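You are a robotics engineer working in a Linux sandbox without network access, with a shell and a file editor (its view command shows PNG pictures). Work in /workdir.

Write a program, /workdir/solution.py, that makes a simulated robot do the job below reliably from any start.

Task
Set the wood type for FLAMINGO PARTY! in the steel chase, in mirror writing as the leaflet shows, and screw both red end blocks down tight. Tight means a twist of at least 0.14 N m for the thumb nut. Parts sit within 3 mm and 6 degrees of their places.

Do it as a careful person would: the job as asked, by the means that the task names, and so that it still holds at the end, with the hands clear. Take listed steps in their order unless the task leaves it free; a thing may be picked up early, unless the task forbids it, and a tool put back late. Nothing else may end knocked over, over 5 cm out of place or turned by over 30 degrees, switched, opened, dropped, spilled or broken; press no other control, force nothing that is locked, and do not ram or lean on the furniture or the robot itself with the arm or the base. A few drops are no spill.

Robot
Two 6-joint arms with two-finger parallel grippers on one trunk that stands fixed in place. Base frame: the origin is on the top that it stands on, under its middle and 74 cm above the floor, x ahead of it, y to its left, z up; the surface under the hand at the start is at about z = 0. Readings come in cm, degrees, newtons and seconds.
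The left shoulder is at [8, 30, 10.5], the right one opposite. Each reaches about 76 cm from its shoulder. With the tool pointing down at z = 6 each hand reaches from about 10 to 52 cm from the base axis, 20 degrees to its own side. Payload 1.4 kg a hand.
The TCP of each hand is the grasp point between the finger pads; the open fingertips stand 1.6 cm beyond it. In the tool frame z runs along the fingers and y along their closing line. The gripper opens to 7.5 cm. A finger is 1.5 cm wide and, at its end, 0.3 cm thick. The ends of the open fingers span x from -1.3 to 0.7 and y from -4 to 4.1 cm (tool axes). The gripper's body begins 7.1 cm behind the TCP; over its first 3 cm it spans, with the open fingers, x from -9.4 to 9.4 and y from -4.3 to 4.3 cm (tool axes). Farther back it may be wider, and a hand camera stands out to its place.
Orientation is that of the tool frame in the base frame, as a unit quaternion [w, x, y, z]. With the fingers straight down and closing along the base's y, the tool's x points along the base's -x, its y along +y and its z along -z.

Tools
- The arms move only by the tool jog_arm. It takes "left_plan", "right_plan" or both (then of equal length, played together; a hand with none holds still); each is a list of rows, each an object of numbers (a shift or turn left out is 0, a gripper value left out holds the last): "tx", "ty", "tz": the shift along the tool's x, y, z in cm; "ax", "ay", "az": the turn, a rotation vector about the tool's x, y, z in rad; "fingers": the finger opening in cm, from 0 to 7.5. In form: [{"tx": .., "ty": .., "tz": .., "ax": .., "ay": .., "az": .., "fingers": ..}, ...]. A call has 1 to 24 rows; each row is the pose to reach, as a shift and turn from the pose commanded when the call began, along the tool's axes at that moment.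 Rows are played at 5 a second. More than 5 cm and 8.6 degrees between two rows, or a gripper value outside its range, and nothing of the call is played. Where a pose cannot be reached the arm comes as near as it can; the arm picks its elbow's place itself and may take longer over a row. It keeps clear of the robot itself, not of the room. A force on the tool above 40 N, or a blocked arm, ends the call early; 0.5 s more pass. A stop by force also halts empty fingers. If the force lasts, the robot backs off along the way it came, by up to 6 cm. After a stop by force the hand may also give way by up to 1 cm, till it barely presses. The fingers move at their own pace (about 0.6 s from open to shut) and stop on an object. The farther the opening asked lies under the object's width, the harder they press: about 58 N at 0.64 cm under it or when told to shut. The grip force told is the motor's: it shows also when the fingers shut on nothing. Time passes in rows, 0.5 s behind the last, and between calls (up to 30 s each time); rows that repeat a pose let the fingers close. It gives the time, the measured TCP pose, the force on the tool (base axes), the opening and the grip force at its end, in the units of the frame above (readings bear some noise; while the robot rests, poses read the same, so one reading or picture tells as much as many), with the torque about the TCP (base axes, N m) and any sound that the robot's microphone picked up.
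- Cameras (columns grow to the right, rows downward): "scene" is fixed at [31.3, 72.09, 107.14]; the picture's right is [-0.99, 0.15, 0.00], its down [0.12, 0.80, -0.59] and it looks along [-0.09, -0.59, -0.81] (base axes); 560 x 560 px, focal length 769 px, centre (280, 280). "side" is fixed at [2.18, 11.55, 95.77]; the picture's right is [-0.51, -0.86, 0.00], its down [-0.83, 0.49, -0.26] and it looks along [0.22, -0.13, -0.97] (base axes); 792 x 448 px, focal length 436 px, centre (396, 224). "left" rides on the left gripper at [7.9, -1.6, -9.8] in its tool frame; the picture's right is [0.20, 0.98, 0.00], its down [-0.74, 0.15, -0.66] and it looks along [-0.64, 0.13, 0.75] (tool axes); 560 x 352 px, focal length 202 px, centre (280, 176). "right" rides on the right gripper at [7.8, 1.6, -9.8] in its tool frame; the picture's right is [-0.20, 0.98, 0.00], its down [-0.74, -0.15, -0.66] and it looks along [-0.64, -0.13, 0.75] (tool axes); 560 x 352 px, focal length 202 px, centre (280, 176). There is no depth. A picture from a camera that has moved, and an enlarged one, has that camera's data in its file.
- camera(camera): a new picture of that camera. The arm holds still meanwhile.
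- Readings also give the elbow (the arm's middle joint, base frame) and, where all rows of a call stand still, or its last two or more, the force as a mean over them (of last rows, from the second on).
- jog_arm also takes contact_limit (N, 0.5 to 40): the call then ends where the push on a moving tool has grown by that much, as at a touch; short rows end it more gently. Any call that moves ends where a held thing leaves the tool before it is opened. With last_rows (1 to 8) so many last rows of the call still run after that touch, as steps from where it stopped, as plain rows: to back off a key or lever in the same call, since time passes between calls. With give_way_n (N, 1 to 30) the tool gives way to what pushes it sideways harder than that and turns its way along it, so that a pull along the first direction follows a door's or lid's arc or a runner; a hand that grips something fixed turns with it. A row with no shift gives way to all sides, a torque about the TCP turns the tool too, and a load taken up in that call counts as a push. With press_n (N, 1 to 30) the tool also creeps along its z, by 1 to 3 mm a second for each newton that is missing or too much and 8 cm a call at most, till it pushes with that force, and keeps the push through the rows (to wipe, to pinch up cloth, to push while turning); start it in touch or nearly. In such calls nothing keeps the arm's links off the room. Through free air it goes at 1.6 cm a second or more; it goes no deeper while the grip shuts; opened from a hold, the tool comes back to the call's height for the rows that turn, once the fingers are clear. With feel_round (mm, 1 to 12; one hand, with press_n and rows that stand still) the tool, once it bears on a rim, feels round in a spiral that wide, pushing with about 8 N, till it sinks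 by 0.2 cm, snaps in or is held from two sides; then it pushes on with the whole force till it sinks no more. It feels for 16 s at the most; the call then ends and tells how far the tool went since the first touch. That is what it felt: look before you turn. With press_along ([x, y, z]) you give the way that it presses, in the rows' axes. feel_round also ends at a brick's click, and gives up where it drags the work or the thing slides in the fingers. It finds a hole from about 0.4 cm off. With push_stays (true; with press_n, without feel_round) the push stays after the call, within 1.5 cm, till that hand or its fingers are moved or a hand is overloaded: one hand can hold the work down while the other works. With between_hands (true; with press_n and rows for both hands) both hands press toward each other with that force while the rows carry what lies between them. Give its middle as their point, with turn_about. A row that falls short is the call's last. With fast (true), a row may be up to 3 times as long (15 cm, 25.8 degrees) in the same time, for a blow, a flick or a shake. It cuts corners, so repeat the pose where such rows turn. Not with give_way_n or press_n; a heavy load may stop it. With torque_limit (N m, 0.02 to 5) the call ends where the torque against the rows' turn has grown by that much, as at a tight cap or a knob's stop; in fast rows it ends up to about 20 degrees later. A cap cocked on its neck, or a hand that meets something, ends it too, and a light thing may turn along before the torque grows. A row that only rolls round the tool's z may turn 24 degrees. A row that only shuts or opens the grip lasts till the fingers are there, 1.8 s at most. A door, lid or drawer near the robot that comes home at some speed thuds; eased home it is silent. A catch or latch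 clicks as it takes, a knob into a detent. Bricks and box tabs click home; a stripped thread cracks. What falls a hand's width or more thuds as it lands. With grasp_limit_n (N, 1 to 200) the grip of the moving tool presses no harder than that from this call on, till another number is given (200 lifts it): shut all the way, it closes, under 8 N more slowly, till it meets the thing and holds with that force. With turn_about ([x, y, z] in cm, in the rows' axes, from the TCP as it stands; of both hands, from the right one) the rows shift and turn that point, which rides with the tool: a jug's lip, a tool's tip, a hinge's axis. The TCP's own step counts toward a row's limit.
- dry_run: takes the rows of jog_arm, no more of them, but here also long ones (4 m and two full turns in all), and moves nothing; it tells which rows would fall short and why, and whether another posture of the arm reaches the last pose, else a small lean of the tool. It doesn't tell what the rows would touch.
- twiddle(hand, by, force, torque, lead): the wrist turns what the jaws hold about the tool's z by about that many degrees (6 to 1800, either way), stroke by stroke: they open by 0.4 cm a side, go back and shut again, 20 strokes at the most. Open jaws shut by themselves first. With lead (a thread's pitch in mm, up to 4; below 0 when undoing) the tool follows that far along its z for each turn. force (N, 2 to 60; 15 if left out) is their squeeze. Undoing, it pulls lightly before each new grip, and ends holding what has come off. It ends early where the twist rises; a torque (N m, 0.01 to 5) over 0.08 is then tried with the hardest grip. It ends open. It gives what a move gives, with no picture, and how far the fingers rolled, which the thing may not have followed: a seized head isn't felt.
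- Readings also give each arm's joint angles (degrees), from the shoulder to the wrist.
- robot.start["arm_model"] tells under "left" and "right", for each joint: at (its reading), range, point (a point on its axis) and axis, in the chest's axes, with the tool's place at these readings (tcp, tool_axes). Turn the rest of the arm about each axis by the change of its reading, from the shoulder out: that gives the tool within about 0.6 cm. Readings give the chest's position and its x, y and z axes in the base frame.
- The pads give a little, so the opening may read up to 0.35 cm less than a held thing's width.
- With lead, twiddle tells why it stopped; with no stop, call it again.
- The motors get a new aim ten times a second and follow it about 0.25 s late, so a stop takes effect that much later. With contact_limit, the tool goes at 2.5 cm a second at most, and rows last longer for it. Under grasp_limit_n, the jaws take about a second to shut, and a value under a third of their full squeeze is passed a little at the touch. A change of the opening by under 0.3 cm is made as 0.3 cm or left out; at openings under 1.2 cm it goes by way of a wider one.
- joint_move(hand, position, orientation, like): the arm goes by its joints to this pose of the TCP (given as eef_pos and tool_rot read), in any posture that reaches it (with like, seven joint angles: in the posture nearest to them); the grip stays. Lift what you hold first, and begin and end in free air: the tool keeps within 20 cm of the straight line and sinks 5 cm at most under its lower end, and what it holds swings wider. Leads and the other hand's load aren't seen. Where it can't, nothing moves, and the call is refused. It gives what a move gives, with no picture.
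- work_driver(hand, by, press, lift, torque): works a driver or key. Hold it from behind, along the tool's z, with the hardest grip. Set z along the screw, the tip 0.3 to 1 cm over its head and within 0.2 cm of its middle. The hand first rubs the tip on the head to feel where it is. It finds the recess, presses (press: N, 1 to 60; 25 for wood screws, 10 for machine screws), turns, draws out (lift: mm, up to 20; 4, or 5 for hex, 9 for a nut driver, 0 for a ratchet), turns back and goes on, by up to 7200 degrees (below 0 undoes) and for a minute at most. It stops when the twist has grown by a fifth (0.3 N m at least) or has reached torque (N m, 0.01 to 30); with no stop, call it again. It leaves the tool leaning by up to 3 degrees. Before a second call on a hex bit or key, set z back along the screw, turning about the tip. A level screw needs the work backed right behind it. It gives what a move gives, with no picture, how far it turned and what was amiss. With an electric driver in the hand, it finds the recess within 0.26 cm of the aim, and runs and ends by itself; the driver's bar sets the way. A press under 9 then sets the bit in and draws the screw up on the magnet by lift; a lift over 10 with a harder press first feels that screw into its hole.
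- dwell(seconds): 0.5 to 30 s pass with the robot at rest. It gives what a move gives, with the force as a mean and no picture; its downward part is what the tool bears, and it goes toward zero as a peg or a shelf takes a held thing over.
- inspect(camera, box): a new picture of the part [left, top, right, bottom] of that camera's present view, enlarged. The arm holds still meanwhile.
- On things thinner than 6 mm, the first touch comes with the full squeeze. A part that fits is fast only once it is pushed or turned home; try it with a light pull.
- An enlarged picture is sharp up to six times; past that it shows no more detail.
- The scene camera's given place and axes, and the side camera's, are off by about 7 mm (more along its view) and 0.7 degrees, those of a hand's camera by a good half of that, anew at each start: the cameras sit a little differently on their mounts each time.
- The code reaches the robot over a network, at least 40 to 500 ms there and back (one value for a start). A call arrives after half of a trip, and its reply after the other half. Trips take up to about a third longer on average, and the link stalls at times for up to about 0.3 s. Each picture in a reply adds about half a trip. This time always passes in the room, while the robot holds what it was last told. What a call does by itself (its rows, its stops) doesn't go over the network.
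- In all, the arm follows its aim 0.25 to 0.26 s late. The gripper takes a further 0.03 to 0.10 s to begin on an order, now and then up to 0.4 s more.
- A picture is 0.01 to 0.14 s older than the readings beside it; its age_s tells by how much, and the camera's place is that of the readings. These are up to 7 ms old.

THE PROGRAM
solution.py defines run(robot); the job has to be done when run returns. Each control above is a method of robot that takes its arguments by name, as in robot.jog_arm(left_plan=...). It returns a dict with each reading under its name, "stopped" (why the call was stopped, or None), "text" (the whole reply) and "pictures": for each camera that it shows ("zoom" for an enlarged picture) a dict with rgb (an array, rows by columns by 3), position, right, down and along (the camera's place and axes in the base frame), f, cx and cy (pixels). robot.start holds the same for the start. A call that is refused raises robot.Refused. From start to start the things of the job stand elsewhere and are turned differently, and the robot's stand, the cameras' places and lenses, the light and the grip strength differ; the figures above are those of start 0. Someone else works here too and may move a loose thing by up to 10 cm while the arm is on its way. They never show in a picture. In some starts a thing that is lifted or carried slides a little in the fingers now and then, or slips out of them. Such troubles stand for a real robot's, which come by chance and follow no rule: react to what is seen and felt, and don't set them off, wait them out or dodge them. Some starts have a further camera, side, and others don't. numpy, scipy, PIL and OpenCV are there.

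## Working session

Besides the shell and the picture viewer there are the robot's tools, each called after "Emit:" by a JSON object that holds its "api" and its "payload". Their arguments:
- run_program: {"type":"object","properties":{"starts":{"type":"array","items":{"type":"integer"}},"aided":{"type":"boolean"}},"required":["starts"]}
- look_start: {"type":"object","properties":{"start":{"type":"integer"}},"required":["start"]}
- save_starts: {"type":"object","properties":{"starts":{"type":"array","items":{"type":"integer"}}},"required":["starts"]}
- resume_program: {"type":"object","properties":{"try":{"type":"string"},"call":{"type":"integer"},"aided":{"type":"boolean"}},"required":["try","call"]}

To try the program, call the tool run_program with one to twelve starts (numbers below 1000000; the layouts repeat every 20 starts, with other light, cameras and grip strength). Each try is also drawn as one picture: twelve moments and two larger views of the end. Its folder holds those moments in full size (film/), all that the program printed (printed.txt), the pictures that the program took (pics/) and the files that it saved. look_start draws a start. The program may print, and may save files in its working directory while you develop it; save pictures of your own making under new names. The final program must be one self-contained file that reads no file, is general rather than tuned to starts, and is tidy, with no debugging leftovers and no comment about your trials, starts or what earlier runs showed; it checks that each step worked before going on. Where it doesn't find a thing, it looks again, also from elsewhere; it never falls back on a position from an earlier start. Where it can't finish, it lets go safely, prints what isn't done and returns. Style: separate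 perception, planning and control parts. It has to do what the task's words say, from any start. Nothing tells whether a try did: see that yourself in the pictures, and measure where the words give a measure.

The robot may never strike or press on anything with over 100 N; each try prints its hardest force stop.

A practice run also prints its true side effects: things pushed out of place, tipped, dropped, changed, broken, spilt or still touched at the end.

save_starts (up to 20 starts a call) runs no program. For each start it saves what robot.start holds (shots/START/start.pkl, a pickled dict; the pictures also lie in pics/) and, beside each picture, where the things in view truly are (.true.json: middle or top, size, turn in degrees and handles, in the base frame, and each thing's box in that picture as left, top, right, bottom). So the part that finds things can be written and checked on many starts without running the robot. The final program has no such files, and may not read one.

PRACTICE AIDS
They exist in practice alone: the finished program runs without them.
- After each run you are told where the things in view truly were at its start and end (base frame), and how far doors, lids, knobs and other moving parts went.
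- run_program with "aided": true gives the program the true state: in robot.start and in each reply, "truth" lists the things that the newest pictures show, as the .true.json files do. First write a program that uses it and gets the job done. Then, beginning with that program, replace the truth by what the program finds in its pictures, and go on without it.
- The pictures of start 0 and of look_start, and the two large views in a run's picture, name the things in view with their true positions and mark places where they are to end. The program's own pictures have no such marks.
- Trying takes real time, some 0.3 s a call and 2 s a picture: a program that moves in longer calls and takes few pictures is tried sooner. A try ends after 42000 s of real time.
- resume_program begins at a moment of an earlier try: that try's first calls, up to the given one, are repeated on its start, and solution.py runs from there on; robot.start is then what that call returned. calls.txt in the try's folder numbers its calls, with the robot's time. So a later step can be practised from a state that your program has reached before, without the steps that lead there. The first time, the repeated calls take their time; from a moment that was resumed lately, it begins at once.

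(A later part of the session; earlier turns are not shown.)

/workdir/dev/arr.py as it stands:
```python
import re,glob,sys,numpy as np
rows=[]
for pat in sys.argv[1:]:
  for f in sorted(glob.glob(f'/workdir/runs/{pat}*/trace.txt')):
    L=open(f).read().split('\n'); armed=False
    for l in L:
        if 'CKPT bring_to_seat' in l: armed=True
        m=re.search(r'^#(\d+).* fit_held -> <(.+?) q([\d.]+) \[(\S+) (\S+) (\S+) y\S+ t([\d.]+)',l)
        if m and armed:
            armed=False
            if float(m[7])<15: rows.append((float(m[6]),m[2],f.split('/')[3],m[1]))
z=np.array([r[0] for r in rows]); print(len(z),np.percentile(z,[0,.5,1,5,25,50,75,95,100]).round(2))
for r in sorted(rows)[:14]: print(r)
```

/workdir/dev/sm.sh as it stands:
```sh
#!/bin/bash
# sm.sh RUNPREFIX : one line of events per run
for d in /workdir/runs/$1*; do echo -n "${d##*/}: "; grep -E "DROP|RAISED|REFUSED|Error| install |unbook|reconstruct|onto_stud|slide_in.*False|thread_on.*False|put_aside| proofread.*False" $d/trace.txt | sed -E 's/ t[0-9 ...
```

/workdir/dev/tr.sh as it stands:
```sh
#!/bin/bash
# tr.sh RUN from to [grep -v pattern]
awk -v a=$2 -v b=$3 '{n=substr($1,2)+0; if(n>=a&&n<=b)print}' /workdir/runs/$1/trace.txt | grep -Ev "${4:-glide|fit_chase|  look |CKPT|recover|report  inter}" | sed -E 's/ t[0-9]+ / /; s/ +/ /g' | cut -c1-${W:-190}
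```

Emit:
{"api": "run_program", "payload": {"starts": [330,332,321,338,322,323,324,325,326,327,328,329]}}

```text
start 330: the program ran to its end; ended at 1567 s after 1032 calls; force stops 0; side effects: none; picture: runs/054_start330/film.png
truly, at the start (base frame, cm): type chase middle [31.6, -4.5, 1.7], turned -89.0 degrees; letter block middle [27.3, -26.8, 1.8], turned -89.0 degrees; letter block middle [34.3, -21.2, 1.8], turned -89.0 degrees; letter block middle [40.9, 17.5, 1.8], turned -89.0 degrees; letter block middle [32.2, -26.3, 1.8], turned 101.0 degrees; letter block middle [48.4, 5.1, 1.8], turned 26.0 degrees; letter block middle [34.4, -32.4, 1.8], turned -89.0 degrees; letter block middle [41.3, -26.7, 1.8], turned -89.0 degrees; letter block middle [33.9, 17.4, 1.8], turned -89.0 degrees; flamingo block middle [33.8, 23.0, 1.8], turned -89.0 degrees; letter block middle [26.9, 11.8, 1.8], turned -89.0 degrees; letter block middle [25.8, -34.9, 1.8], turned 9.0 degrees; letter block middle [33.9, 11.8, 1.8], turned -89.0 degrees; letter block middle [27.3, -21.2, 1.8], turned -89.0 degrees; letter block middle [26.8, 23.0, 1.8], turned -89.0 degrees; exclamation block middle [41.3, -21.1, 1.8], turned -89.0 degrees
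truly, at the end (base frame, cm): type chase middle [31.5, -4.6, 1.7], turned -90.0 degrees; letter block middle [34.2, -13.1, 2.2], turned -90.0 degrees; letter block middle [34.2, -11.6, 2.2], turned -90.0 degrees; letter block middle [34.3, -9.8, 2.2], turned -90.0 degrees; letter block middle [34.2, -7.7, 2.2], turned -90.0 degrees; letter block middle [34.2, -6.1, 2.2], turned 90.0 degrees; letter block middle [34.2, -4.6, 2.2], turned -90.0 degrees; letter block middle [34.2, -2.8, 2.2], turned -90.0 degrees; letter block middle [34.2, -0.8, 2.2], turned -90.0 degrees; flamingo block middle [28.9, -12.9, 2.2], turned -90.0 degrees; letter block middle [28.9, -11.1, 2.2], turned -90.0 degrees; letter block middle [28.8, -9.2, 2.2], turned -90.0 degrees; letter block middle [28.9, -7.3, 2.2], turned -90.0 degrees; letter block middle [28.8, -5.4, 2.2], turned -90.0 degrees; letter block middle [28.8, -3.6, 2.2], turned -90.0 degrees; exclamation block middle [28.8, -2.1, 2.2], turned -90.0 degrees
calls 1032 t 1567.3 cpu 92

start 332: the program ran to its end; ended at 1118 s after 875 calls; force stops 0; side effects: none; picture: runs/054_start332/film.png
truly, at the start (base frame, cm): type chase middle [30.8, -4.3, 1.7], turned -91.0 degrees; letter block middle [26.1, -26.6, 1.8], turned -91.0 degrees; letter block middle [33.1, -21.0, 1.8], turned -91.0 degrees; letter block middle [40.6, 17.5, 1.8], turned -91.0 degrees; letter block middle [33.1, -26.6, 1.8], turned -91.0 degrees; letter block middle [49.3, 4.7, 1.8], turned 153.0 degrees; letter block middle [33.0, -32.2, 1.8], turned -91.0 degrees; letter block middle [40.1, -26.7, 1.8], turned -91.0 degrees; letter block middle [33.6, 17.6, 1.8], turned -91.0 degrees; flamingo block middle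 [33.7, 23.2, 1.8], turned -91.0 degrees; letter block middle [26.5, 12.0, 1.8], turned -91.0 degrees; letter block middle [27.7, -35.3, 1.8], turned -128.0 degrees; letter block middle [33.5, 12.0, 1.8], turned -91.0 degrees; letter block middle [26.1, -21.0, 1.8], turned -91.0 degrees; letter block middle [26.7, 23.2, 1.8], turned -91.0 degrees; exclamation block middle [40.1, -21.1, 1.8], turned -91.0 degrees
truly, at the end (base frame, cm): type chase middle [30.8, -4.3, 1.7], turned -91.0 degrees; letter block middle [33.3, -13.0, 2.2], turned -91.0 degrees; letter block middle [33.4, -11.4, 2.2], turned -91.0 degrees; letter block middle [28.0, -8.9, 2.2], turned -91.0 degrees; letter block middle [33.4, -7.6, 2.2], turned -91.0 degrees; letter block middle [33.4, -5.9, 2.2], turned 89.0 degrees; letter block middle [33.4, -4.5, 2.2], turned -91.0 degrees; letter block middle [33.5, -2.6, 2.2], turned -91.0 degrees; letter block middle [33.5, -0.6, 2.2], turned -91.0 degrees; flamingo block middle [28.0, -12.6, 2.2], turned -91.0 degrees; letter block middle [28.0, -10.8, 2.2], turned -91.0 degrees; letter block middle [33.4, -9.6, 2.2], turned -91.0 degrees; letter block middle [28.0, -7.0, 2.2], turned -91.0 degrees; letter block middle [28.1, -5.1, 2.2], turned -91.0 degrees; letter block middle [28.1, -3.3, 2.2], turned -91.0 degrees; exclamation block middle [28.1, -1.7, 2.2], turned -91.0 degrees
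calls 875 t 1117.8 cpu 64

start 321: the program ran to its end; ended at 1184 s after 907 calls; force stops 0; side effects: none; picture: runs/054_start321/film.png
truly, at the start (base frame, cm): type chase middle [31.2, 0.7, 1.7], turned -90.0 degrees; letter block middle [26.7, -21.6, 1.8], turned -90.0 degrees; letter block middle [33.7, -16.0, 1.8], turned -90.0 degrees; letter block middle [40.7, 22.6, 1.8], turned -90.0 degrees; letter block middle [33.7, -21.6, 1.8], turned -90.0 degrees; letter block middle [40.7, 17.0, 1.8], turned -90.0 degrees; letter block middle [33.7, -27.2, 1.8], turned -90.0 degrees; letter block middle [40.7, -21.6, 1.8], turned -90.0 degrees; letter block middle [33.7, 22.6, 1.8], turned -90.0 degrees; flamingo block middle [33.7, 28.2, 1.8], turned -90.0 degrees; letter block middle [26.7, 17.0, 1.8], turned -90.0 degrees; letter block middle [23.4, -33.9, 1.5], turned -122.0 degrees; letter block middle [33.7, 17.0, 1.8], turned -90.0 degrees; letter block middle [26.7, -16.0, 1.8], turned -90.0 degrees; letter block middle [26.7, 28.2, 1.8], turned -90.0 degrees; exclamation block middle [41.5, -16.2, 1.8], turned 86.0 degrees
truly, at the end (base frame, cm): type chase middle [31.1, 0.7, 1.7], turned -90.0 degrees; letter block middle [33.8, -7.9, 2.2], turned -90.0 degrees; letter block middle [33.8, -6.3, 2.2], turned -90.0 degrees; letter block middle [28.4, -4.0, 2.2], turned -90.0 degrees; letter block middle [33.8, -2.5, 2.2], turned -90.0 degrees; letter block middle [33.8, -0.9, 2.2], turned -90.0 degrees; letter block middle [33.8, 0.6, 2.2], turned -90.0 degrees; letter block middle [33.8, 2.5, 2.2], turned -90.0 degrees; letter block middle [33.8, 4.4, 2.2], turned -90.0 degrees; flamingo block middle [28.4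, -7.7, 2.2], turned -90.0 degrees; letter block middle [28.4, -5.8, 2.2], turned -90.0 degrees; letter block middle [33.8, -4.6, 2.2], turned -90.0 degrees; letter block middle [28.4, -2.0, 2.2], turned -90.0 degrees; letter block middle [28.4, -0.2, 2.2], turned -90.0 degrees; letter block middle [28.4, 1.6, 2.2], turned -90.0 degrees; exclamation block middle [28.4, 3.2, 2.2], turned -90.0 degrees
calls 907 t 1184.1 cpu 69

start 338: the program ran to its end; ended at 1530 s after 897 calls; force stops 0; side effects: none; picture: runs/054_start338/film.png
truly, at the start (base frame, cm): type chase middle [31.2, -14.3, 1.7], turned -90.0 degrees; letter block middle [26.7, -36.6, 1.8], turned -90.0 degrees; letter block middle [33.7, -31.0, 1.8], turned -90.0 degrees; letter block middle [40.7, 7.6, 1.8], turned -90.0 degrees; letter block middle [31.2, -36.6, 1.8], turned -132.0 degrees; letter block middle [43.4, 1.4, 1.8], turned -58.0 degrees; letter block middle [33.7, -42.2, 1.8], turned -90.0 degrees; letter block middle [40.7, -36.6, 1.8], turned -90.0 degrees; letter block middle [33.7, 7.6, 1.8], turned -90.0 degrees; flamingo block middle [33.7, 13.2, 1.8], turned -90.0 degrees; letter block middle [26.7, 2.0, 1.8], turned -90.0 degrees; letter block middle [11.9, -43.3, 1.2], turned 177.0 degrees; letter block middle [33.7, 2.0, 1.8], turned -90.0 degrees; letter block middle [26.7, -31.0, 1.8], turned -90.0 degrees; letter block middle [26.7, 13.2, 1.8], turned -90.0 degrees; exclamation block middle [40.7, -31.0, 1.8], turned -90.0 degrees
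truly, at the end (base frame, cm): type chase middle [31.0, -14.3, 1.7], turned -90.0 degrees; letter block middle [33.7, -22.9, 2.2], turned -90.0 degrees; letter block middle [33.7, -21.4, 2.2], turned -90.0 degrees; letter block middle [33.7, -19.6, 2.2], turned -90.0 degrees; letter block middle [33.7, -17.6, 2.2], turned -90.0 degrees; letter block middle [33.8, -15.9, 2.2], turned -90.0 degrees; letter block middle [33.7, -14.4, 2.2], turned -90.0 degrees; letter block middle [33.7, -12.6, 2.2], turned -90.0 degrees; letter block middle [33.7, -10.5, 2.2], turned -90.0 degrees; flamingo block middle [28.3, -22.7, 2.2], turned -90.0 degrees; letter block middle [28.3, -20.8, 2.2], turned -90.0 degrees; letter block middle [28.3, -19.0, 2.2], turned -90.0 degrees; letter block middle [28.3, -17.1, 2.2], turned -90.0 degrees; letter block middle [28.3, -15.2, 2.2], turned -90.0 degrees; letter block middle [28.3, -13.4, 2.2], turned -90.0 degrees; exclamation block middle [28.3, -11.8, 2.2], turned -90.0 degrees
calls 897 t 1529.5 cpu 59

start 322: the program ran to its end; ended at 1367 s after 959 calls; force stops 0; side effects: none; picture: runs/054_start322/film.png
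truly, at the start (base frame, cm): type chase middle [26.2, 0.7, 1.7], turned -90.0 degrees; letter block middle [21.7, -21.6, 1.8], turned -90.0 degrees; letter block middle [28.7, -16.0, 1.8], turned -90.0 degrees; letter block middle [35.7, 22.6, 1.8], turned -90.0 degrees; letter block middle [28.7, -21.6, 1.8], turned -90.0 degrees; letter block middle [43.9, 9.0, 1.8], turned -99.0 degrees; letter block middle [28.7, -27.2, 1.8], turned -90.0 degrees; letter block middle [35.7, -21.6, 1.8], turned -90.0 degrees; letter block middle [28.7, 22.6, 1.8], turned -90.0 degrees; flamingo block middle [28.7, 28.2, 1.8], turned -90.0 degrees; letter block middle [21.7, 17.0, 1.8], turned -90.0 degrees; letter block middle [20.2, -28.1, 1.8], turned 158.0 degrees; letter block middle [28.7, 17.0, 1.8], turned -90.0 degrees; letter block middle [21.7, -16.0, 1.8], turned -90.0 degrees; letter block middle [21.7, 28.2, 1.8], turned -90.0 degrees; exclamation block middle [35.7, -16.0, 1.8], turned -90.0 degrees
truly, at the end (base frame, cm): type chase middle [26.1, 0.6, 1.7], turned -90.0 degrees; letter block middle [28.7, -8.0, 2.2], turned -90.0 degrees; letter block middle [28.7, -6.4, 2.2], turned -90.0 degrees; letter block middle [28.8, -4.6, 2.2], turned -90.0 degrees; letter block middle [28.8, -2.6, 2.2], turned -90.0 degrees; letter block middle [28.8, -0.9, 2.2], turned -90.0 degrees; letter block middle [28.8, 0.5, 2.2], turned 90.0 degrees; letter block middle [28.8, 2.4, 2.2], turned -90.0 degrees; letter block middle [28.8, 4.4, 2.2], turned -90.0 degrees; flamingo block middle [23.4, -7.7, 2.2], turned -90.0 degrees; letter block middle [23.4, -5.8, 2.2], turned -90.0 degrees; letter block middle [23.4, -4.0, 2.2], turned -90.0 degrees; letter block middle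 [23.4, -2.1, 2.2], turned -90.0 degrees; letter block middle [23.4, -0.2, 2.2], turned -90.0 degrees; letter block middle [23.4, 1.6, 2.2], turned -90.0 degrees; exclamation block middle [23.4, 3.1, 2.2], turned -90.0 degrees
calls 959 t 1367.3 cpu 74

start 323: the program ran to its end; ended at 1244 s after 907 calls; force stops 0; side effects: none; picture: runs/054_start323/film.png
truly, at the start (base frame, cm): type chase middle [31.2, 0.7, 1.7], turned -90.0 degrees; letter block middle [26.7, -21.6, 1.8], turned -90.0 degrees; letter block middle [33.7, -16.0, 1.8], turned -90.0 degrees; letter block middle [40.7, 22.6, 1.8], turned -90.0 degrees; letter block middle [33.7, -21.6, 1.8], turned -90.0 degrees; letter block middle [47.9, 10.0, 1.8], turned 25.0 degrees; letter block middle [36.3, -28.4, 1.8], turned -163.0 degrees; letter block middle [40.7, -21.6, 1.8], turned -90.0 degrees; letter block middle [33.7, 22.6, 1.8], turned -90.0 degrees; flamingo block middle [33.7, 28.2, 1.8], turned -90.0 degrees; letter block middle [26.7, 17.0, 1.8], turned -90.0 degrees; letter block middle [22.6, -27.0, 1.8], turned 45.0 degrees; letter block middle [33.7, 17.0, 1.8], turned -90.0 degrees; letter block middle [26.7, -16.0, 1.8], turned -90.0 degrees; letter block middle [26.7, 28.2, 1.8], turned -90.0 degrees; exclamation block middle [40.7, -16.0, 1.8], turned -90.0 degrees
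truly, at the end (base frame, cm): type chase middle [31.1, 0.7, 1.7], turned -90.0 degrees; letter block middle [33.8, -7.9, 2.2], turned -90.0 degrees; letter block middle [33.8, -6.4, 2.2], turned -90.0 degrees; letter block middle [33.8, -4.6, 2.2], turned -90.0 degrees; letter block middle [33.8, -2.6, 2.2], turned -90.0 degrees; letter block middle [33.8, -0.9, 2.2], turned 90.0 degrees; letter block middle [33.8, 0.6, 2.2], turned -90.0 degrees; letter block middle [33.8, 2.4, 2.2], turned -90.0 degrees; letter block middle [33.9, 4.4, 2.2], turned -90.0 degrees; flamingo block middle [28.4, -7.7, 2.2], turned -90.0 degrees; letter block middle [28.4, -5.8, 2.2], turned -90.0 degrees; letter block middle [28.4, -4.0, 2.2], turned -90.0 degrees; letter block middle [28.4, -2.0, 2.2], turned -90.0 degrees; letter block middle [28.4, -0.2, 2.2], turned -90.0 degrees; letter block middle [28.5, 1.6, 2.2], turned -90.0 degrees; exclamation block middle [28.5, 3.2, 2.2], turned -90.0 degrees
calls 907 t 1243.4 cpu 66

start 324: the program ran to its end; ended at 1176 s after 936 calls; force stops 0; side effects: none; picture: runs/054_start324/film.png
truly, at the start (base frame, cm): type chase middle [26.8, -4.4, 1.7], turned -90.0 degrees; letter block middle [22.2, -26.7, 1.8], turned -90.0 degrees; letter block middle [29.2, -21.1, 1.8], turned -90.0 degrees; letter block middle [36.4, 17.5, 1.8], turned -90.0 degrees; letter block middle [29.2, -26.7, 1.8], turned -90.0 degrees; letter block middle [36.4, 11.9, 1.8], turned -90.0 degrees; letter block middle [29.2, -32.3, 1.8], turned -90.0 degrees; letter block middle [36.2, -26.7, 1.8], turned -90.0 degrees; letter block middle [29.4, 17.5, 1.8], turned -90.0 degrees; flamingo block middle [29.4, 23.1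, 1.8], turned -90.0 degrees; letter block middle [22.4, 11.9, 1.8], turned -90.0 degrees; letter block middle [12.6, -36.8, 1.2], turned 124.0 degrees; letter block middle [29.4, 11.9, 1.8], turned -90.0 degrees; letter block middle [22.2, -21.1, 1.8], turned -90.0 degrees; letter block middle [22.4, 23.1, 1.8], turned -90.0 degrees; exclamation block middle [36.2, -21.1, 1.8], turned -90.0 degrees
truly, at the end (base frame, cm): type chase middle [26.7, -4.4, 1.7], turned -90.0 degrees; letter block middle [29.4, -13.1, 2.2], turned -90.0 degrees; letter block middle [29.4, -11.5, 2.2], turned -90.0 degrees; letter block middle [29.4, -9.7, 2.2], turned -90.0 degrees; letter block middle [29.4, -7.7, 2.2], turned -90.0 degrees; letter block middle [29.4, -6.0, 2.2], turned -90.0 degrees; letter block middle [29.4, -4.5, 2.2], turned -90.0 degrees; letter block middle [29.4, -2.7, 2.2], turned -90.0 degrees; letter block middle [29.5, -0.7, 2.2], turned -90.0 degrees; flamingo block middle [24.0, -12.8, 2.2], turned -90.0 degrees; letter block middle [24.0, -10.9, 2.2], turned -90.0 degrees; letter block middle [24.0, -9.1, 2.2], turned -90.0 degrees; letter block middle [24.0, -7.1, 2.2], turned -90.0 degrees; letter block middle [24.0, -5.3, 2.2], turned -90.0 degrees; letter block middle [24.1, -3.5, 2.2], turned -90.0 degrees; exclamation block middle [24.0, -1.9, 2.2], turned -90.0 degrees
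calls 936 t 1175.5 cpu 63

start 325: the program ran to its end; ended at 1198 s after 909 calls; force stops 0; side effects: none; picture: runs/054_start325/film.png
truly, at the start (base frame, cm): type chase middle [31.2, -4.3, 1.7], turned -90.0 degrees; letter block middle [26.7, -26.6, 1.8], turned -90.0 degrees; letter block middle [33.7, -21.0, 1.8], turned -90.0 degrees; letter block middle [40.7, 17.6, 1.8], turned -90.0 degrees; letter block middle [33.7, -26.6, 1.8], turned -90.0 degrees; letter block middle [40.7, 12.0, 1.8], turned -90.0 degrees; letter block middle [33.7, -32.2, 1.8], turned -90.0 degrees; letter block middle [40.7, -26.6, 1.8], turned -90.0 degrees; letter block middle [33.7, 17.6, 1.8], turned -90.0 degrees; flamingo block middle [33.7, 23.2, 1.8], turned -90.0 degrees; letter block middle [26.7, 12.0, 1.8], turned -90.0 degrees; letter block middle [17.9, -32.9, 1.2], turned -7.0 degrees; letter block middle [33.7, 12.0, 1.8], turned -90.0 degrees; letter block middle [26.7, -21.0, 1.8], turned -90.0 degrees; letter block middle [26.7, 23.2, 1.8], turned -90.0 degrees; exclamation block middle [40.7, -21.0, 1.8], turned -90.0 degrees
truly, at the end (base frame, cm): type chase middle [31.1, -4.3, 1.7], turned -90.0 degrees; letter block middle [33.8, -13.0, 2.2], turned -90.0 degrees; letter block middle [33.8, -11.4, 2.2], turned -90.0 degrees; letter block middle [33.8, -9.6, 2.2], turned -90.0 degrees; letter block middle [33.8, -7.6, 2.2], turned -90.0 degrees; letter block middle [33.9, -5.9, 2.2], turned -90.0 degrees; letter block middle [33.8, -4.4, 2.2], turned -90.0 degrees; letter block middle [33.8, -2.6, 2.2], turned -90.0 degrees; letter block middle [33.9, -0.6, 2.2], turned -90.0 degrees; flamingo block middle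 [28.4, -12.7, 2.2], turned -90.0 degrees; letter block middle [28.4, -10.8, 2.2], turned -90.0 degrees; letter block middle [28.4, -9.0, 2.2], turned -90.0 degrees; letter block middle [28.4, -7.0, 2.2], turned -90.0 degrees; letter block middle [28.4, -5.2, 2.2], turned -90.0 degrees; letter block middle [28.5, -3.4, 2.2], turned -90.0 degrees; exclamation block middle [28.4, -1.8, 2.2], turned -90.0 degrees
calls 909 t 1197.6 cpu 58

start 326: the program ran to its end; ended at 1201 s after 841 calls; force stops 0; side effects: none; picture: runs/054_start326/film.png
truly, at the start (base frame, cm): type chase middle [31.2, -4.3, 1.7], turned -90.0 degrees; letter block middle [26.7, -26.6, 1.8], turned -90.0 degrees; letter block middle [33.3, -19.9, 1.8], turned -99.0 degrees; letter block middle [40.7, 17.6, 1.8], turned -90.0 degrees; letter block middle [33.7, -26.6, 1.8], turned -90.0 degrees; letter block middle [48.0, 6.3, 1.8], turned 163.0 degrees; letter block middle [33.7, -32.2, 1.8], turned -90.0 degrees; letter block middle [40.7, -26.6, 1.8], turned -90.0 degrees; letter block middle [33.7, 17.6, 1.8], turned -90.0 degrees; flamingo block middle [33.7, 23.2, 1.8], turned -90.0 degrees; letter block middle [26.7, 12.0, 1.8], turned -90.0 degrees; letter block middle [25.9, -38.8, 1.5], turned 174.0 degrees; letter block middle [33.7, 12.0, 1.8], turned -90.0 degrees; letter block middle [26.7, -21.0, 1.8], turned -90.0 degrees; letter block middle [26.7, 23.2, 1.8], turned -90.0 degrees; exclamation block middle [40.7, -21.0, 1.8], turned -90.0 degrees
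truly, at the end (base frame, cm): type chase middle [31.1, -4.4, 1.7], turned -90.0 degrees; letter block middle [33.8, -13.0, 2.2], turned -90.0 degrees; letter block middle [33.8, -11.4, 2.2], turned -90.0 degrees; letter block middle [28.4, -9.0, 2.2], turned -90.0 degrees; letter block middle [33.8, -7.6, 2.2], turned -90.0 degrees; letter block middle [33.8, -6.0, 2.2], turned 90.0 degrees; letter block middle [33.8, -4.5, 2.2], turned -90.0 degrees; letter block middle [33.8, -2.6, 2.2], turned -90.0 degrees; letter block middle [33.8, -0.6, 2.2], turned -90.0 degrees; flamingo block middle [28.4, -12.7, 2.2], turned -90.0 degrees; letter block middle [28.4, -10.8, 2.2], turned -90.0 degrees; letter block middle [33.8, -9.6, 2.2], turned -90.0 degrees; letter block middle [28.4, -7.1, 2.2], turned -90.0 degrees; letter block middle [28.4, -5.2, 2.2], turned -90.0 degrees; letter block middle [28.4, -3.4, 2.2], turned -90.0 degrees; exclamation block middle [28.4, -1.8, 2.2], turned -90.0 degrees
calls 841 t 1201.3 cpu 61

start 327: the program ran to its end; ended at 1256 s after 903 calls; force stops 0; side effects: none; picture: runs/054_start327/film.png
truly, at the start (base frame, cm): type chase middle [31.9, -9.1, 1.7], turned -90.0 degrees; letter block middle [26.2, -30.0, 1.8], turned 20.0 degrees; letter block middle [34.3, -25.8, 1.8], turned -90.0 degrees; letter block middle [41.4, 12.8, 1.8], turned -90.0 degrees; letter block middle [34.3, -31.4, 1.8], turned -90.0 degrees; letter block middle [41.4, 7.2, 1.8], turned -90.0 degrees; letter block middle [34.3, -37.0, 1.8], turned -90.0 degrees; letter block middle [41.3, -31.4, 1.8], turned -90.0 degrees; letter block middle [34.4, 12.8, 1.8], turned -90.0 degrees; flamingo block middle [34.4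, 18.4, 1.8], turned -90.0 degrees; letter block middle [27.4, 7.3, 1.8], turned -90.0 degrees; letter block middle [18.1, -42.6, 1.2], turned 28.0 degrees; letter block middle [34.4, 7.2, 1.8], turned -90.0 degrees; letter block middle [27.3, -25.7, 1.8], turned -90.0 degrees; letter block middle [27.4, 18.5, 1.8], turned -90.0 degrees; exclamation block middle [41.3, -25.8, 1.8], turned -90.0 degrees
truly, at the end (base frame, cm): type chase middle [31.7, -9.1, 1.7], turned -90.0 degrees; letter block middle [34.4, -17.7, 2.2], turned -90.0 degrees; letter block middle [34.4, -16.1, 2.2], turned -90.0 degrees; letter block middle [34.4, -14.3, 2.2], turned -90.0 degrees; letter block middle [34.4, -12.3, 2.2], turned -90.0 degrees; letter block middle [34.4, -10.7, 2.2], turned -90.0 degrees; letter block middle [34.4, -9.2, 2.2], turned -90.0 degrees; letter block middle [34.4, -7.3, 2.2], turned -90.0 degrees; letter block middle [34.4, -5.3, 2.2], turned -90.0 degrees; flamingo block middle [29.0, -17.4, 2.2], turned -90.0 degrees; letter block middle [29.0, -15.6, 2.2], turned -90.0 degrees; letter block middle [29.0, -13.7, 2.2], turned -90.0 degrees; letter block middle [29.0, -11.8, 2.2], turned -90.0 degrees; letter block middle [29.0, -10.0, 2.2], turned -90.0 degrees; letter block middle [29.0, -8.1, 2.2], turned -90.0 degrees; exclamation block middle [29.0, -6.6, 2.2], turned -90.0 degrees
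calls 903 t 1256.3 cpu 77

start 328: the program ran to its end; ended at 1435 s after 983 calls; force stops 0; side effects: none; picture: runs/054_start328/film.png
truly, at the start (base frame, cm): type chase middle [31.2, -4.3, 1.7], turned -90.0 degrees; letter block middle [26.7, -26.6, 1.8], turned -90.0 degrees; letter block middle [33.7, -21.0, 1.8], turned -90.0 degrees; letter block middle [40.7, 17.6, 1.8], turned -90.0 degrees; letter block middle [33.7, -26.6, 1.8], turned -90.0 degrees; letter block middle [40.7, 12.0, 1.8], turned -90.0 degrees; letter block middle [33.7, -32.2, 1.8], turned -90.0 degrees; letter block middle [40.7, -26.6, 1.8], turned -90.0 degrees; letter block middle [33.7, 17.6, 1.8], turned -90.0 degrees; flamingo block middle [33.7, 23.2, 1.8], turned -90.0 degrees; letter block middle [26.7, 12.0, 1.8], turned -90.0 degrees; letter block middle [19.9, -35.6, 1.4], turned -90.0 degrees; letter block middle [33.7, 12.0, 1.8], turned -90.0 degrees; letter block middle [26.7, -21.0, 1.8], turned -90.0 degrees; letter block middle [26.7, 23.2, 1.8], turned -90.0 degrees; exclamation block middle [40.7, -21.0, 1.8], turned -90.0 degrees
truly, at the end (base frame, cm): type chase middle [31.1, -4.3, 1.7], turned -90.0 degrees; letter block middle [33.8, -12.9, 2.2], turned -90.0 degrees; letter block middle [33.8, -11.3, 2.2], turned -90.0 degrees; letter block middle [33.8, -9.5, 2.2], turned -90.0 degrees; letter block middle [33.7, -7.5, 2.2], turned -90.0 degrees; letter block middle [33.8, -5.9, 2.2], turned -90.0 degrees; letter block middle [33.7, -4.4, 2.2], turned -90.0 degrees; letter block middle [33.7, -2.5, 2.2], turned -90.0 degrees; letter block middle [33.8, -0.5, 2.2], turned -90.0 degrees; flamingo block middle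 [28.4, -12.7, 2.2], turned -90.0 degrees; letter block middle [28.4, -10.8, 2.2], turned -90.0 degrees; letter block middle [28.3, -9.0, 2.2], turned -90.0 degrees; letter block middle [28.4, -7.0, 2.2], turned -90.0 degrees; letter block middle [28.3, -5.2, 2.2], turned -90.0 degrees; letter block middle [28.4, -3.4, 2.2], turned -90.0 degrees; exclamation block middle [28.3, -1.8, 2.2], turned -90.0 degrees
calls 983 t 1435.0 cpu 110

start 329: the program ran to its end; ended at 1427 s after 926 calls; force stops 0; side effects: none; picture: runs/054_start329/film.png
truly, at the start (base frame, cm): type chase middle [31.2, -4.3, 1.7], turned -90.0 degrees; letter block middle [26.7, -26.6, 1.8], turned -90.0 degrees; letter block middle [33.7, -21.0, 1.8], turned -90.0 degrees; letter block middle [40.7, 17.6, 1.8], turned -90.0 degrees; letter block middle [33.7, -26.6, 1.8], turned -90.0 degrees; letter block middle [40.7, 12.0, 1.8], turned -90.0 degrees; letter block middle [33.7, -32.2, 1.8], turned -90.0 degrees; letter block middle [40.7, -26.6, 1.8], turned -90.0 degrees; letter block middle [33.7, 17.6, 1.8], turned -90.0 degrees; flamingo block middle [33.7, 23.2, 1.8], turned -90.0 degrees; letter block middle [26.7, 12.0, 1.8], turned -90.0 degrees; letter block middle [16.7, -33.9, 1.2], turned -78.0 degrees; letter block middle [33.7, 12.0, 1.8], turned -90.0 degrees; letter block middle [26.7, -21.0, 1.8], turned -90.0 degrees; letter block middle [26.7, 23.2, 1.8], turned -90.0 degrees; exclamation block middle [40.7, -21.0, 1.8], turned -90.0 degrees
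truly, at the end (base frame, cm): type chase middle [31.1, -4.3, 1.7], turned -90.0 degrees; letter block middle [33.8, -13.0, 2.2], turned -90.0 degrees; letter block middle [33.8, -11.4, 2.2], turned -90.0 degrees; letter block middle [33.8, -9.6, 2.2], turned -90.0 degrees; letter block middle [33.8, -7.6, 2.2], turned -90.0 degrees; letter block middle [33.9, -5.9, 2.2], turned -90.0 degrees; letter block middle [33.8, -4.4, 2.2], turned -90.0 degrees; letter block middle [33.8, -2.6, 2.2], turned -90.0 degrees; letter block middle [33.9, -0.6, 2.2], turned -90.0 degrees; flamingo block middle [28.4, -12.7, 2.2], turned -90.0 degrees; letter block middle [28.4, -10.8, 2.2], turned -90.0 degrees; letter block middle [28.4, -9.0, 2.2], turned -90.0 degrees; letter block middle [28.4, -7.0, 2.2], turned -90.0 degrees; letter block middle [28.4, -5.2, 2.2], turned -90.0 degrees; letter block middle [28.5, -3.4, 2.2], turned -90.0 degrees; exclamation block middle [28.4, -1.8, 2.2], turned -90.0 degrees
calls 926 t 1427.2 cpu 59
```

```bash
cd /workdir/dev; for d in ../runs/054_*; do echo "$d: $(cat $d/printed.txt | head -3)"; done; W=130 ./sm.sh 054 | head -120; python arr.py 054; python fin.py 054
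```

```text
../runs/054_start321: calls 907 t 1184.1 cpu 69
../runs/054_start322: calls 959 t 1367.3 cpu 74
../runs/054_start323: calls 907 t 1243.4 cpu 66
../runs/054_start324: calls 936 t 1175.5 cpu 63
../runs/054_start325: calls 909 t 1197.6 cpu 58
../runs/054_start326: calls 841 t 1201.3 cpu 61
../runs/054_start327: calls 903 t 1256.3 cpu 77
../runs/054_start328: calls 983 t 1435.0 cpu 110
../runs/054_start329: calls 926 t 1427.2 cpu 59
../runs/054_start330: calls 1032 t 1567.3 cpu 92
../runs/054_start332: calls 875 t 1117.8 cpu 64
../runs/054_start338: calls 897 t 1529.5 cpu 59
054_start321: [F,L,A,M,I,N,G,O] #280 flamingo regrasp aside [fl,P,A,R,T,Y,!,ba,en,en] #612 R:thumb nut? q0.94 t0 [th,th] 
054_start322: [F,L,A,M,I] #177 right arm was stopped: stopped in row 4 right hand: held thing left tool; commanded pose is now measured one #197 R:N? q0.96 t0 #206 N regrasp aside #230 R:N? q0.83 t89 #240 N regrasp aside [N,G,O,fl,P,A,R,T,Y,!,ba,en] #581 end block regrasp aside [en,th,th] 
054_start323: [F,L] #104 left arm was stopped: stopped in row 10 left hand: held thing left tool; commanded pose is now measured one #127 R:A? q0.89 t0 [A,M] #185 ! was taken for I #196 I regrasp aside [I,N,G,O,fl,P] #357 A regrasp aside [A,R,T,Y,!,ba,en,en] #614 R:thumb nut? q0.88 t0 [th,th] 
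054_start324: [F,L,A,M,I,N,G,O,fl,P] #388 A regrasp aside [A,R,T,Y,!] #533 balloon regrasp aside [ba,en,en,th,th] 
054_start325: [F,L,A,M,I,N,G,O,fl,P] #318 A regrasp aside [A,R,T,Y,!] #468 balloon regrasp aside [ba,en,en] #605 right arm was stopped: stopped in row 9 right hand: held thing left tool; commanded pose is now measured one [th,th] 
054_start326: [F,L,A,M] #145 ! was taken for I [I,N,G,O,fl,P,A,R] #352 T isnt where it was [T,Y,!,ba,en,en,th,th] 
054_start327: [F,L,A] #129 R:balloon? q0.92 t0 [M] #175 slide_in False [I] #225 R:Y? q0.94 t0 [N,G,O,fl,P,A,R,T,Y,!,ba,en,en,th,th] 
054_start328: [F,L,A,M,I,N,G,O,fl] #277 R:balloon? q0.93 t89 [P] #316 R:balloon? q0.91 t89 #327 A regrasp aside #354 R:balloon? q0.92 t89 [A] #392 R:balloon? q0.92 t89 [R] #431 R:balloon? q0.90 t89 [T] #469 R:balloon? q0.92 t89 [Y] #507 R:balloon? q0.91 t89 [!] #545 R:balloon? q0.92 t89 #555 balloon regrasp aside [ba,en,en,th,th] 
054_start329: [F,L,A,M,I,N,G,O,fl,P] #320 A regrasp aside [A,R,T,Y,!,ba,en,en,th] #756 thumb nut regrasp aside [th] 
054_start330: [F,L,A,M] #153 ! was taken for I #171 I regrasp aside [I,N,G] #259 O isnt where it was [O,fl,P] #355 A regrasp aside [A,R,T,Y,!] #504 R:balloon? q0.91 t21 #518 left arm was stopped: stopped in row 22 left hand: held thing left tool; commanded pose is now measured one #543 R:balloon? q0.94 t89 #555 balloon regrasp aside #602 R:balloon? q0.91 t76 #610 balloon regrasp aside [ba,en,en,th,th] 
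054_start332: [F,L,A,M] #144 ! was taken for I #151 I isnt where it was [I,N,G,O,fl,P,A,R,T,Y,!] #453 balloon regrasp aside [ba,en,en,th,th] 
054_start338: [F,L,A,M,I,N,G,O] #260 flamingo regrasp aside [fl,P,A,R,T,Y,!,ba,en,en,th] #736 thumb nut regrasp aside [th] 
258 [2.58 2.83 3.11 4.54 4.75 4.86 4.93 5.08 5.42]
(2.58, 'I', '054_start330', '176')
(2.79, 'thumb nut', '054_start321', '631')
(2.93, 'thumb nut', '054_start329', '605')
(3.25, 'thumb nut', '054_start332', '590')
(3.3, 'thumb nut', '054_start323', '765')
(3.54, 'I', '054_start323', '201')
(3.58, 'thumb nut', '054_start323', '626')
(3.68, 'I', '054_start338', '150')
(4.29, 'thumb nut', '054_start328', '686')
(4.48, 'A', '054_start329', '327')
(4.48, 'I', '054_start326', '161')
(4.54, 'flamingo', '054_start322', '337')
(4.54, 'thumb nut', '054_start326', '696')
(4.54, 'thumb nut', '054_start329', '780')
054_start321 strokes 30 ['745:-0.01*', '753:-0.07*', '873:-0.05*', '883:-0.09*'] 641:1.90 647:1.91 679:1.71 706:1.53 735:1.35 749:1.28 757:1.29 784:1.89 811:1.70 837:1.53 863:1.33 877:1.24 887:1.31
054_start322 strokes 31 ['761:-0.09*', '771:-0.04*', '925:-0.01*', '934:-0.03*'] 667:1.86 693:1.68 720:1.54 748:1.34 765:1.30 775:1.31 803:1.90 835:1.70 842:1.70 875:1.54 904:1.36 929:1.27 938:1.27
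054_start323 strokes 29 ['737:-0.12*', '745:-0.03*', '876:-0.12*', '885:-0.14*'] 646:1.79 651:1.96 677:1.64 704:1.52 733:1.32 741:1.29 749:1.29 777:1.90 782:1.88 810:1.68 837:1.50 863:1.33 880:1.27 889:1.30
054_start324 strokes 31 ['770:-0.07*', '778:-0.10*', '906:-0.09*', '914:-0.07*'] 668:1.91 674:1.92 700:1.68 729:1.48 760:1.28 774:1.25 782:1.29 810:1.90 836:1.66 862:1.50 888:1.31 910:1.27 918:1.28
054_start325 strokes 30 ['742:-0.11*', '750:-0.10*', '879:0.00*', '887:-0.15*'] 636:1.92 641:1.91 669:1.70 701:1.51 731:1.32 746:1.28 754:1.32 786:1.90 814:1.63 843:1.51 869:1.31 883:1.27 891:1.27
054_start326 strokes 30 ['663:-0.10*', '674:-0.08*', '811:-0.13*', '819:-0.08*'] 568:1.87 597:1.71 624:1.50 650:1.30 667:1.29 678:1.30 708:1.90 713:1.91 741:1.66 772:1.46 799:1.30 815:1.27 823:1.30
054_start327 strokes 29 ['737:-0.02*', '747:-0.06*', '871:-0.01*', '880:0.03*'] 628:1.92 661:1.66 690:1.52 696:1.53 726:1.34 741:1.29 751:1.29 786:1.89 812:1.69 841:1.50 867:1.33 875:1.26 884:1.29
054_start328 strokes 30 ['805:-0.06*', '813:-0.07*', '951:-0.03*', '959:-0.13*'] 706:1.93 711:1.93 737:1.69 766:1.49 795:1.32 809:1.28 817:1.29 862:1.89 889:1.66 915:1.47 941:1.31 955:1.27 963:1.31
054_start329 strokes 30 ['729:0.01*', '739:-0.09*', '895:-0.13*', '904:-0.04*'] 617:1.89 623:1.91 651:1.68 684:1.50 715:1.34 733:1.25 743:1.30 791:1.89 797:1.90 826:1.68 854:1.47 885:1.31 899:1.26 908:1.29
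054_start330 strokes 30 ['870:0.04*', '878:-0.02*', '1002:-0.12*', '1010:-0.04*'] 777:1.90 805:1.69 832:1.50 859:1.32 874:1.28 882:1.32 908:1.89 937:1.65 964:1.50 992:1.34 1006:1.27 1014:1.30
054_start332 strokes 30 ['704:-0.10*', '712:-0.10*', '842:-0.08*', '852:-0.08*'] 601:1.90 606:1.90 636:1.69 667:1.53 694:1.34 708:1.29 716:1.24 746:1.80 751:1.90 779:1.69 805:1.42 832:1.34 846:1.25 856:1.26
054_start338 strokes 28 ['709:-0.08*', '719:0.07*', '869:-0.06*', '877:-0.05*'] 618:1.91 646:1.70 674:1.55 704:1.33 713:1.25 723:1.25 776:1.90 806:1.70 835:1.51 865:1.32 873:1.27 881:1.26
```

```bash
cd /workdir/dev && cat arr.py; grep -n "^STUD_TOP\|^TYPE_HEIGHT\|^TYPE_BODY\|^CHASE_FLOOR\|^CHASE_TOP\|^END_\|^NUT_" src/p0.py; W=190 ./tr.sh 054_start321 612 642; echo; W=190 ./tr.sh 054_start329 590 612; echo; W=190 ./tr.sh 054_start330 160 180
```

```text
import re,glob,sys,numpy as np
rows=[]
for pat in sys.argv[1:]:
  for f in sorted(glob.glob(f'/workdir/runs/{pat}*/trace.txt')):
    L=open(f).read().split('\n'); armed=False
    for l in L:
        if 'CKPT bring_to_seat' in l: armed=True
        m=re.search(r'^#(\d+).* fit_held -> <(.+?) q([\d.]+) \[(\S+) (\S+) (\S+) y\S+ t([\d.]+)',l)
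        if m and armed:
            armed=False
            if float(m[7])<15: rows.append((float(m[6]),m[2],f.split('/')[3],m[1]))
z=np.array([r[0] for r in rows]); print(len(z),np.percentile(z,[0,.5,1,5,25,50,75,95,100]).round(2))
for r in sorted(rows)[:14]: print(r)
130:CHASE_TOP = 1.27
131:CHASE_FLOOR = 0.42
137:END_PLATE, END_HEIGHT, END_FRONT, END_STEP, END_BACK = 0.9, 1.9, -3.4, -2.1, 1.1
138:NUT_RADIUS, NUT_HEIGHT = 0.95, 1.0
139:NUT_START = 1.83        # how low a nut sinks on its stud before the thread takes it
280:END_BLOCK = Shape('end block', 'red', 'hole', [
#612 reconstruct -> <thumb nut? q0.94 [10.00 11.08 0.00 y31.3 t0.1]>
#615 choose_grasp thumb nut [2.70 8.31 1.32 y0.0 t0.0] -> (G(right c2.1 d1 o3.3 [10.41 -10.67 1.95 y-25.4 t0.0]) <thumb nut q0.87 [10.41 -10.67 -0.00 y-5.4 t0.0]>)
#619 identify -> <thumb nut q0.99 [10.40 -10.72 -0.00 y-5.4 t0.0]>
#625 grip right 0 w 1.86 [10.43 -10.66 2.09 y-25.2 t0.3]
#626 fetch thumb nut [2.70 8.31 1.32 y0.0 t0.0] -> None
#631 fit_held -> <thumb nut q0.93 [-2.53 8.44 2.79 y140.0 t1.3]>
#636 fit_held -> <thumb nut q0.93 [-2.40 8.49 1.85 y140.1 t0.8]>
#636 onto_stud [2.70 8.31 1.32 y140.0 t0.0] -> True
#638 grip right 2.80 w 2.85 [-2.35 8.44 3.96 y140.0 t0.3]
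#639 bring_to_seat [2.70 8.31 1.32 y0.0 t0.0] -> None
#641 fit_seated -> <thumb nut q0.95 [-2.37 8.46 1.90 y139.9 t1.1]>
#641 look_at_seat thumb nut 0.51 -> <thumb nut q0.95 [-2.37 8.46 1.90 y139.9 t1.1]>

#590 choose_grasp thumb nut [2.70 8.31 1.32 y0.0 t0.0] -> (G(right c4.2 d1 o3.3 [9.90 2.37 1.95 y141.3 t0.0]) <thumb nut q0.99 [9.90 2.37 0.00 y1.3 t0.0]>)
#593 identify -> <thumb nut q0.98 [9.90 2.37 -0.00 y1.7 t0.0]>
#600 grip right 0 w 1.81 [9.91 2.37 1.95 y141.8 t0.1]
#601 fetch thumb nut [2.70 8.31 1.32 y0.0 t0.0] -> None
#605 fit_held -> <thumb nut q0.92 [-1.89 8.47 2.93 y79.7 t0.5]>
#612 fit_held -> <thumb nut q0.92 [-2.37 8.48 1.85 y79.8 t0.7]>
#612 onto_stud [2.70 8.31 1.32 y80.0 t0.0] -> True

#160 recognise -> <I q0.94 [11.93 9.62 0.00 y-64.9 t0.1]>
#160 look_at [11.92 9.53 1.14] -> True
#160 find I -> None
#162 choose_grasp I [2.70 -1.56 0.42 y0.0 t0.0] -> (G(left c11.0 d0 o4.0 [11.89 9.60 2.81 y25.1 t19.9]) <I q0.94 [11.93 9.62 0.00 y-64.9 t0.1]>)
#166 identify -> <I q0.93 [11.93 9.59 0.01 y-64.5 t0.1]>
#170 grip left 0 w 2.48 [11.88 9.50 2.58 y25.4 t19.9]
#171 fetch I [2.70 -1.56 0.42 y0.0 t0.0] -> None
#171 bring_to_seat RAISED Interrupted("the I doesn't go into its place as it is held")
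#172 grip left 0 w 2.48 [12.03 9.63 6.56 y25.7 t19.9]
#176 fit_held -> <I q0.96 [3.86 -3.72 2.58 y-89.6 t2.1]>
#179 grip left 4.00 w 3.98 [3.69 -3.86 2.49 y-0.1 t20.5]
#180 put_aside [2.70 -1.56 0.42 y0.0 t0.0] -> None
#180 find I -> None
```

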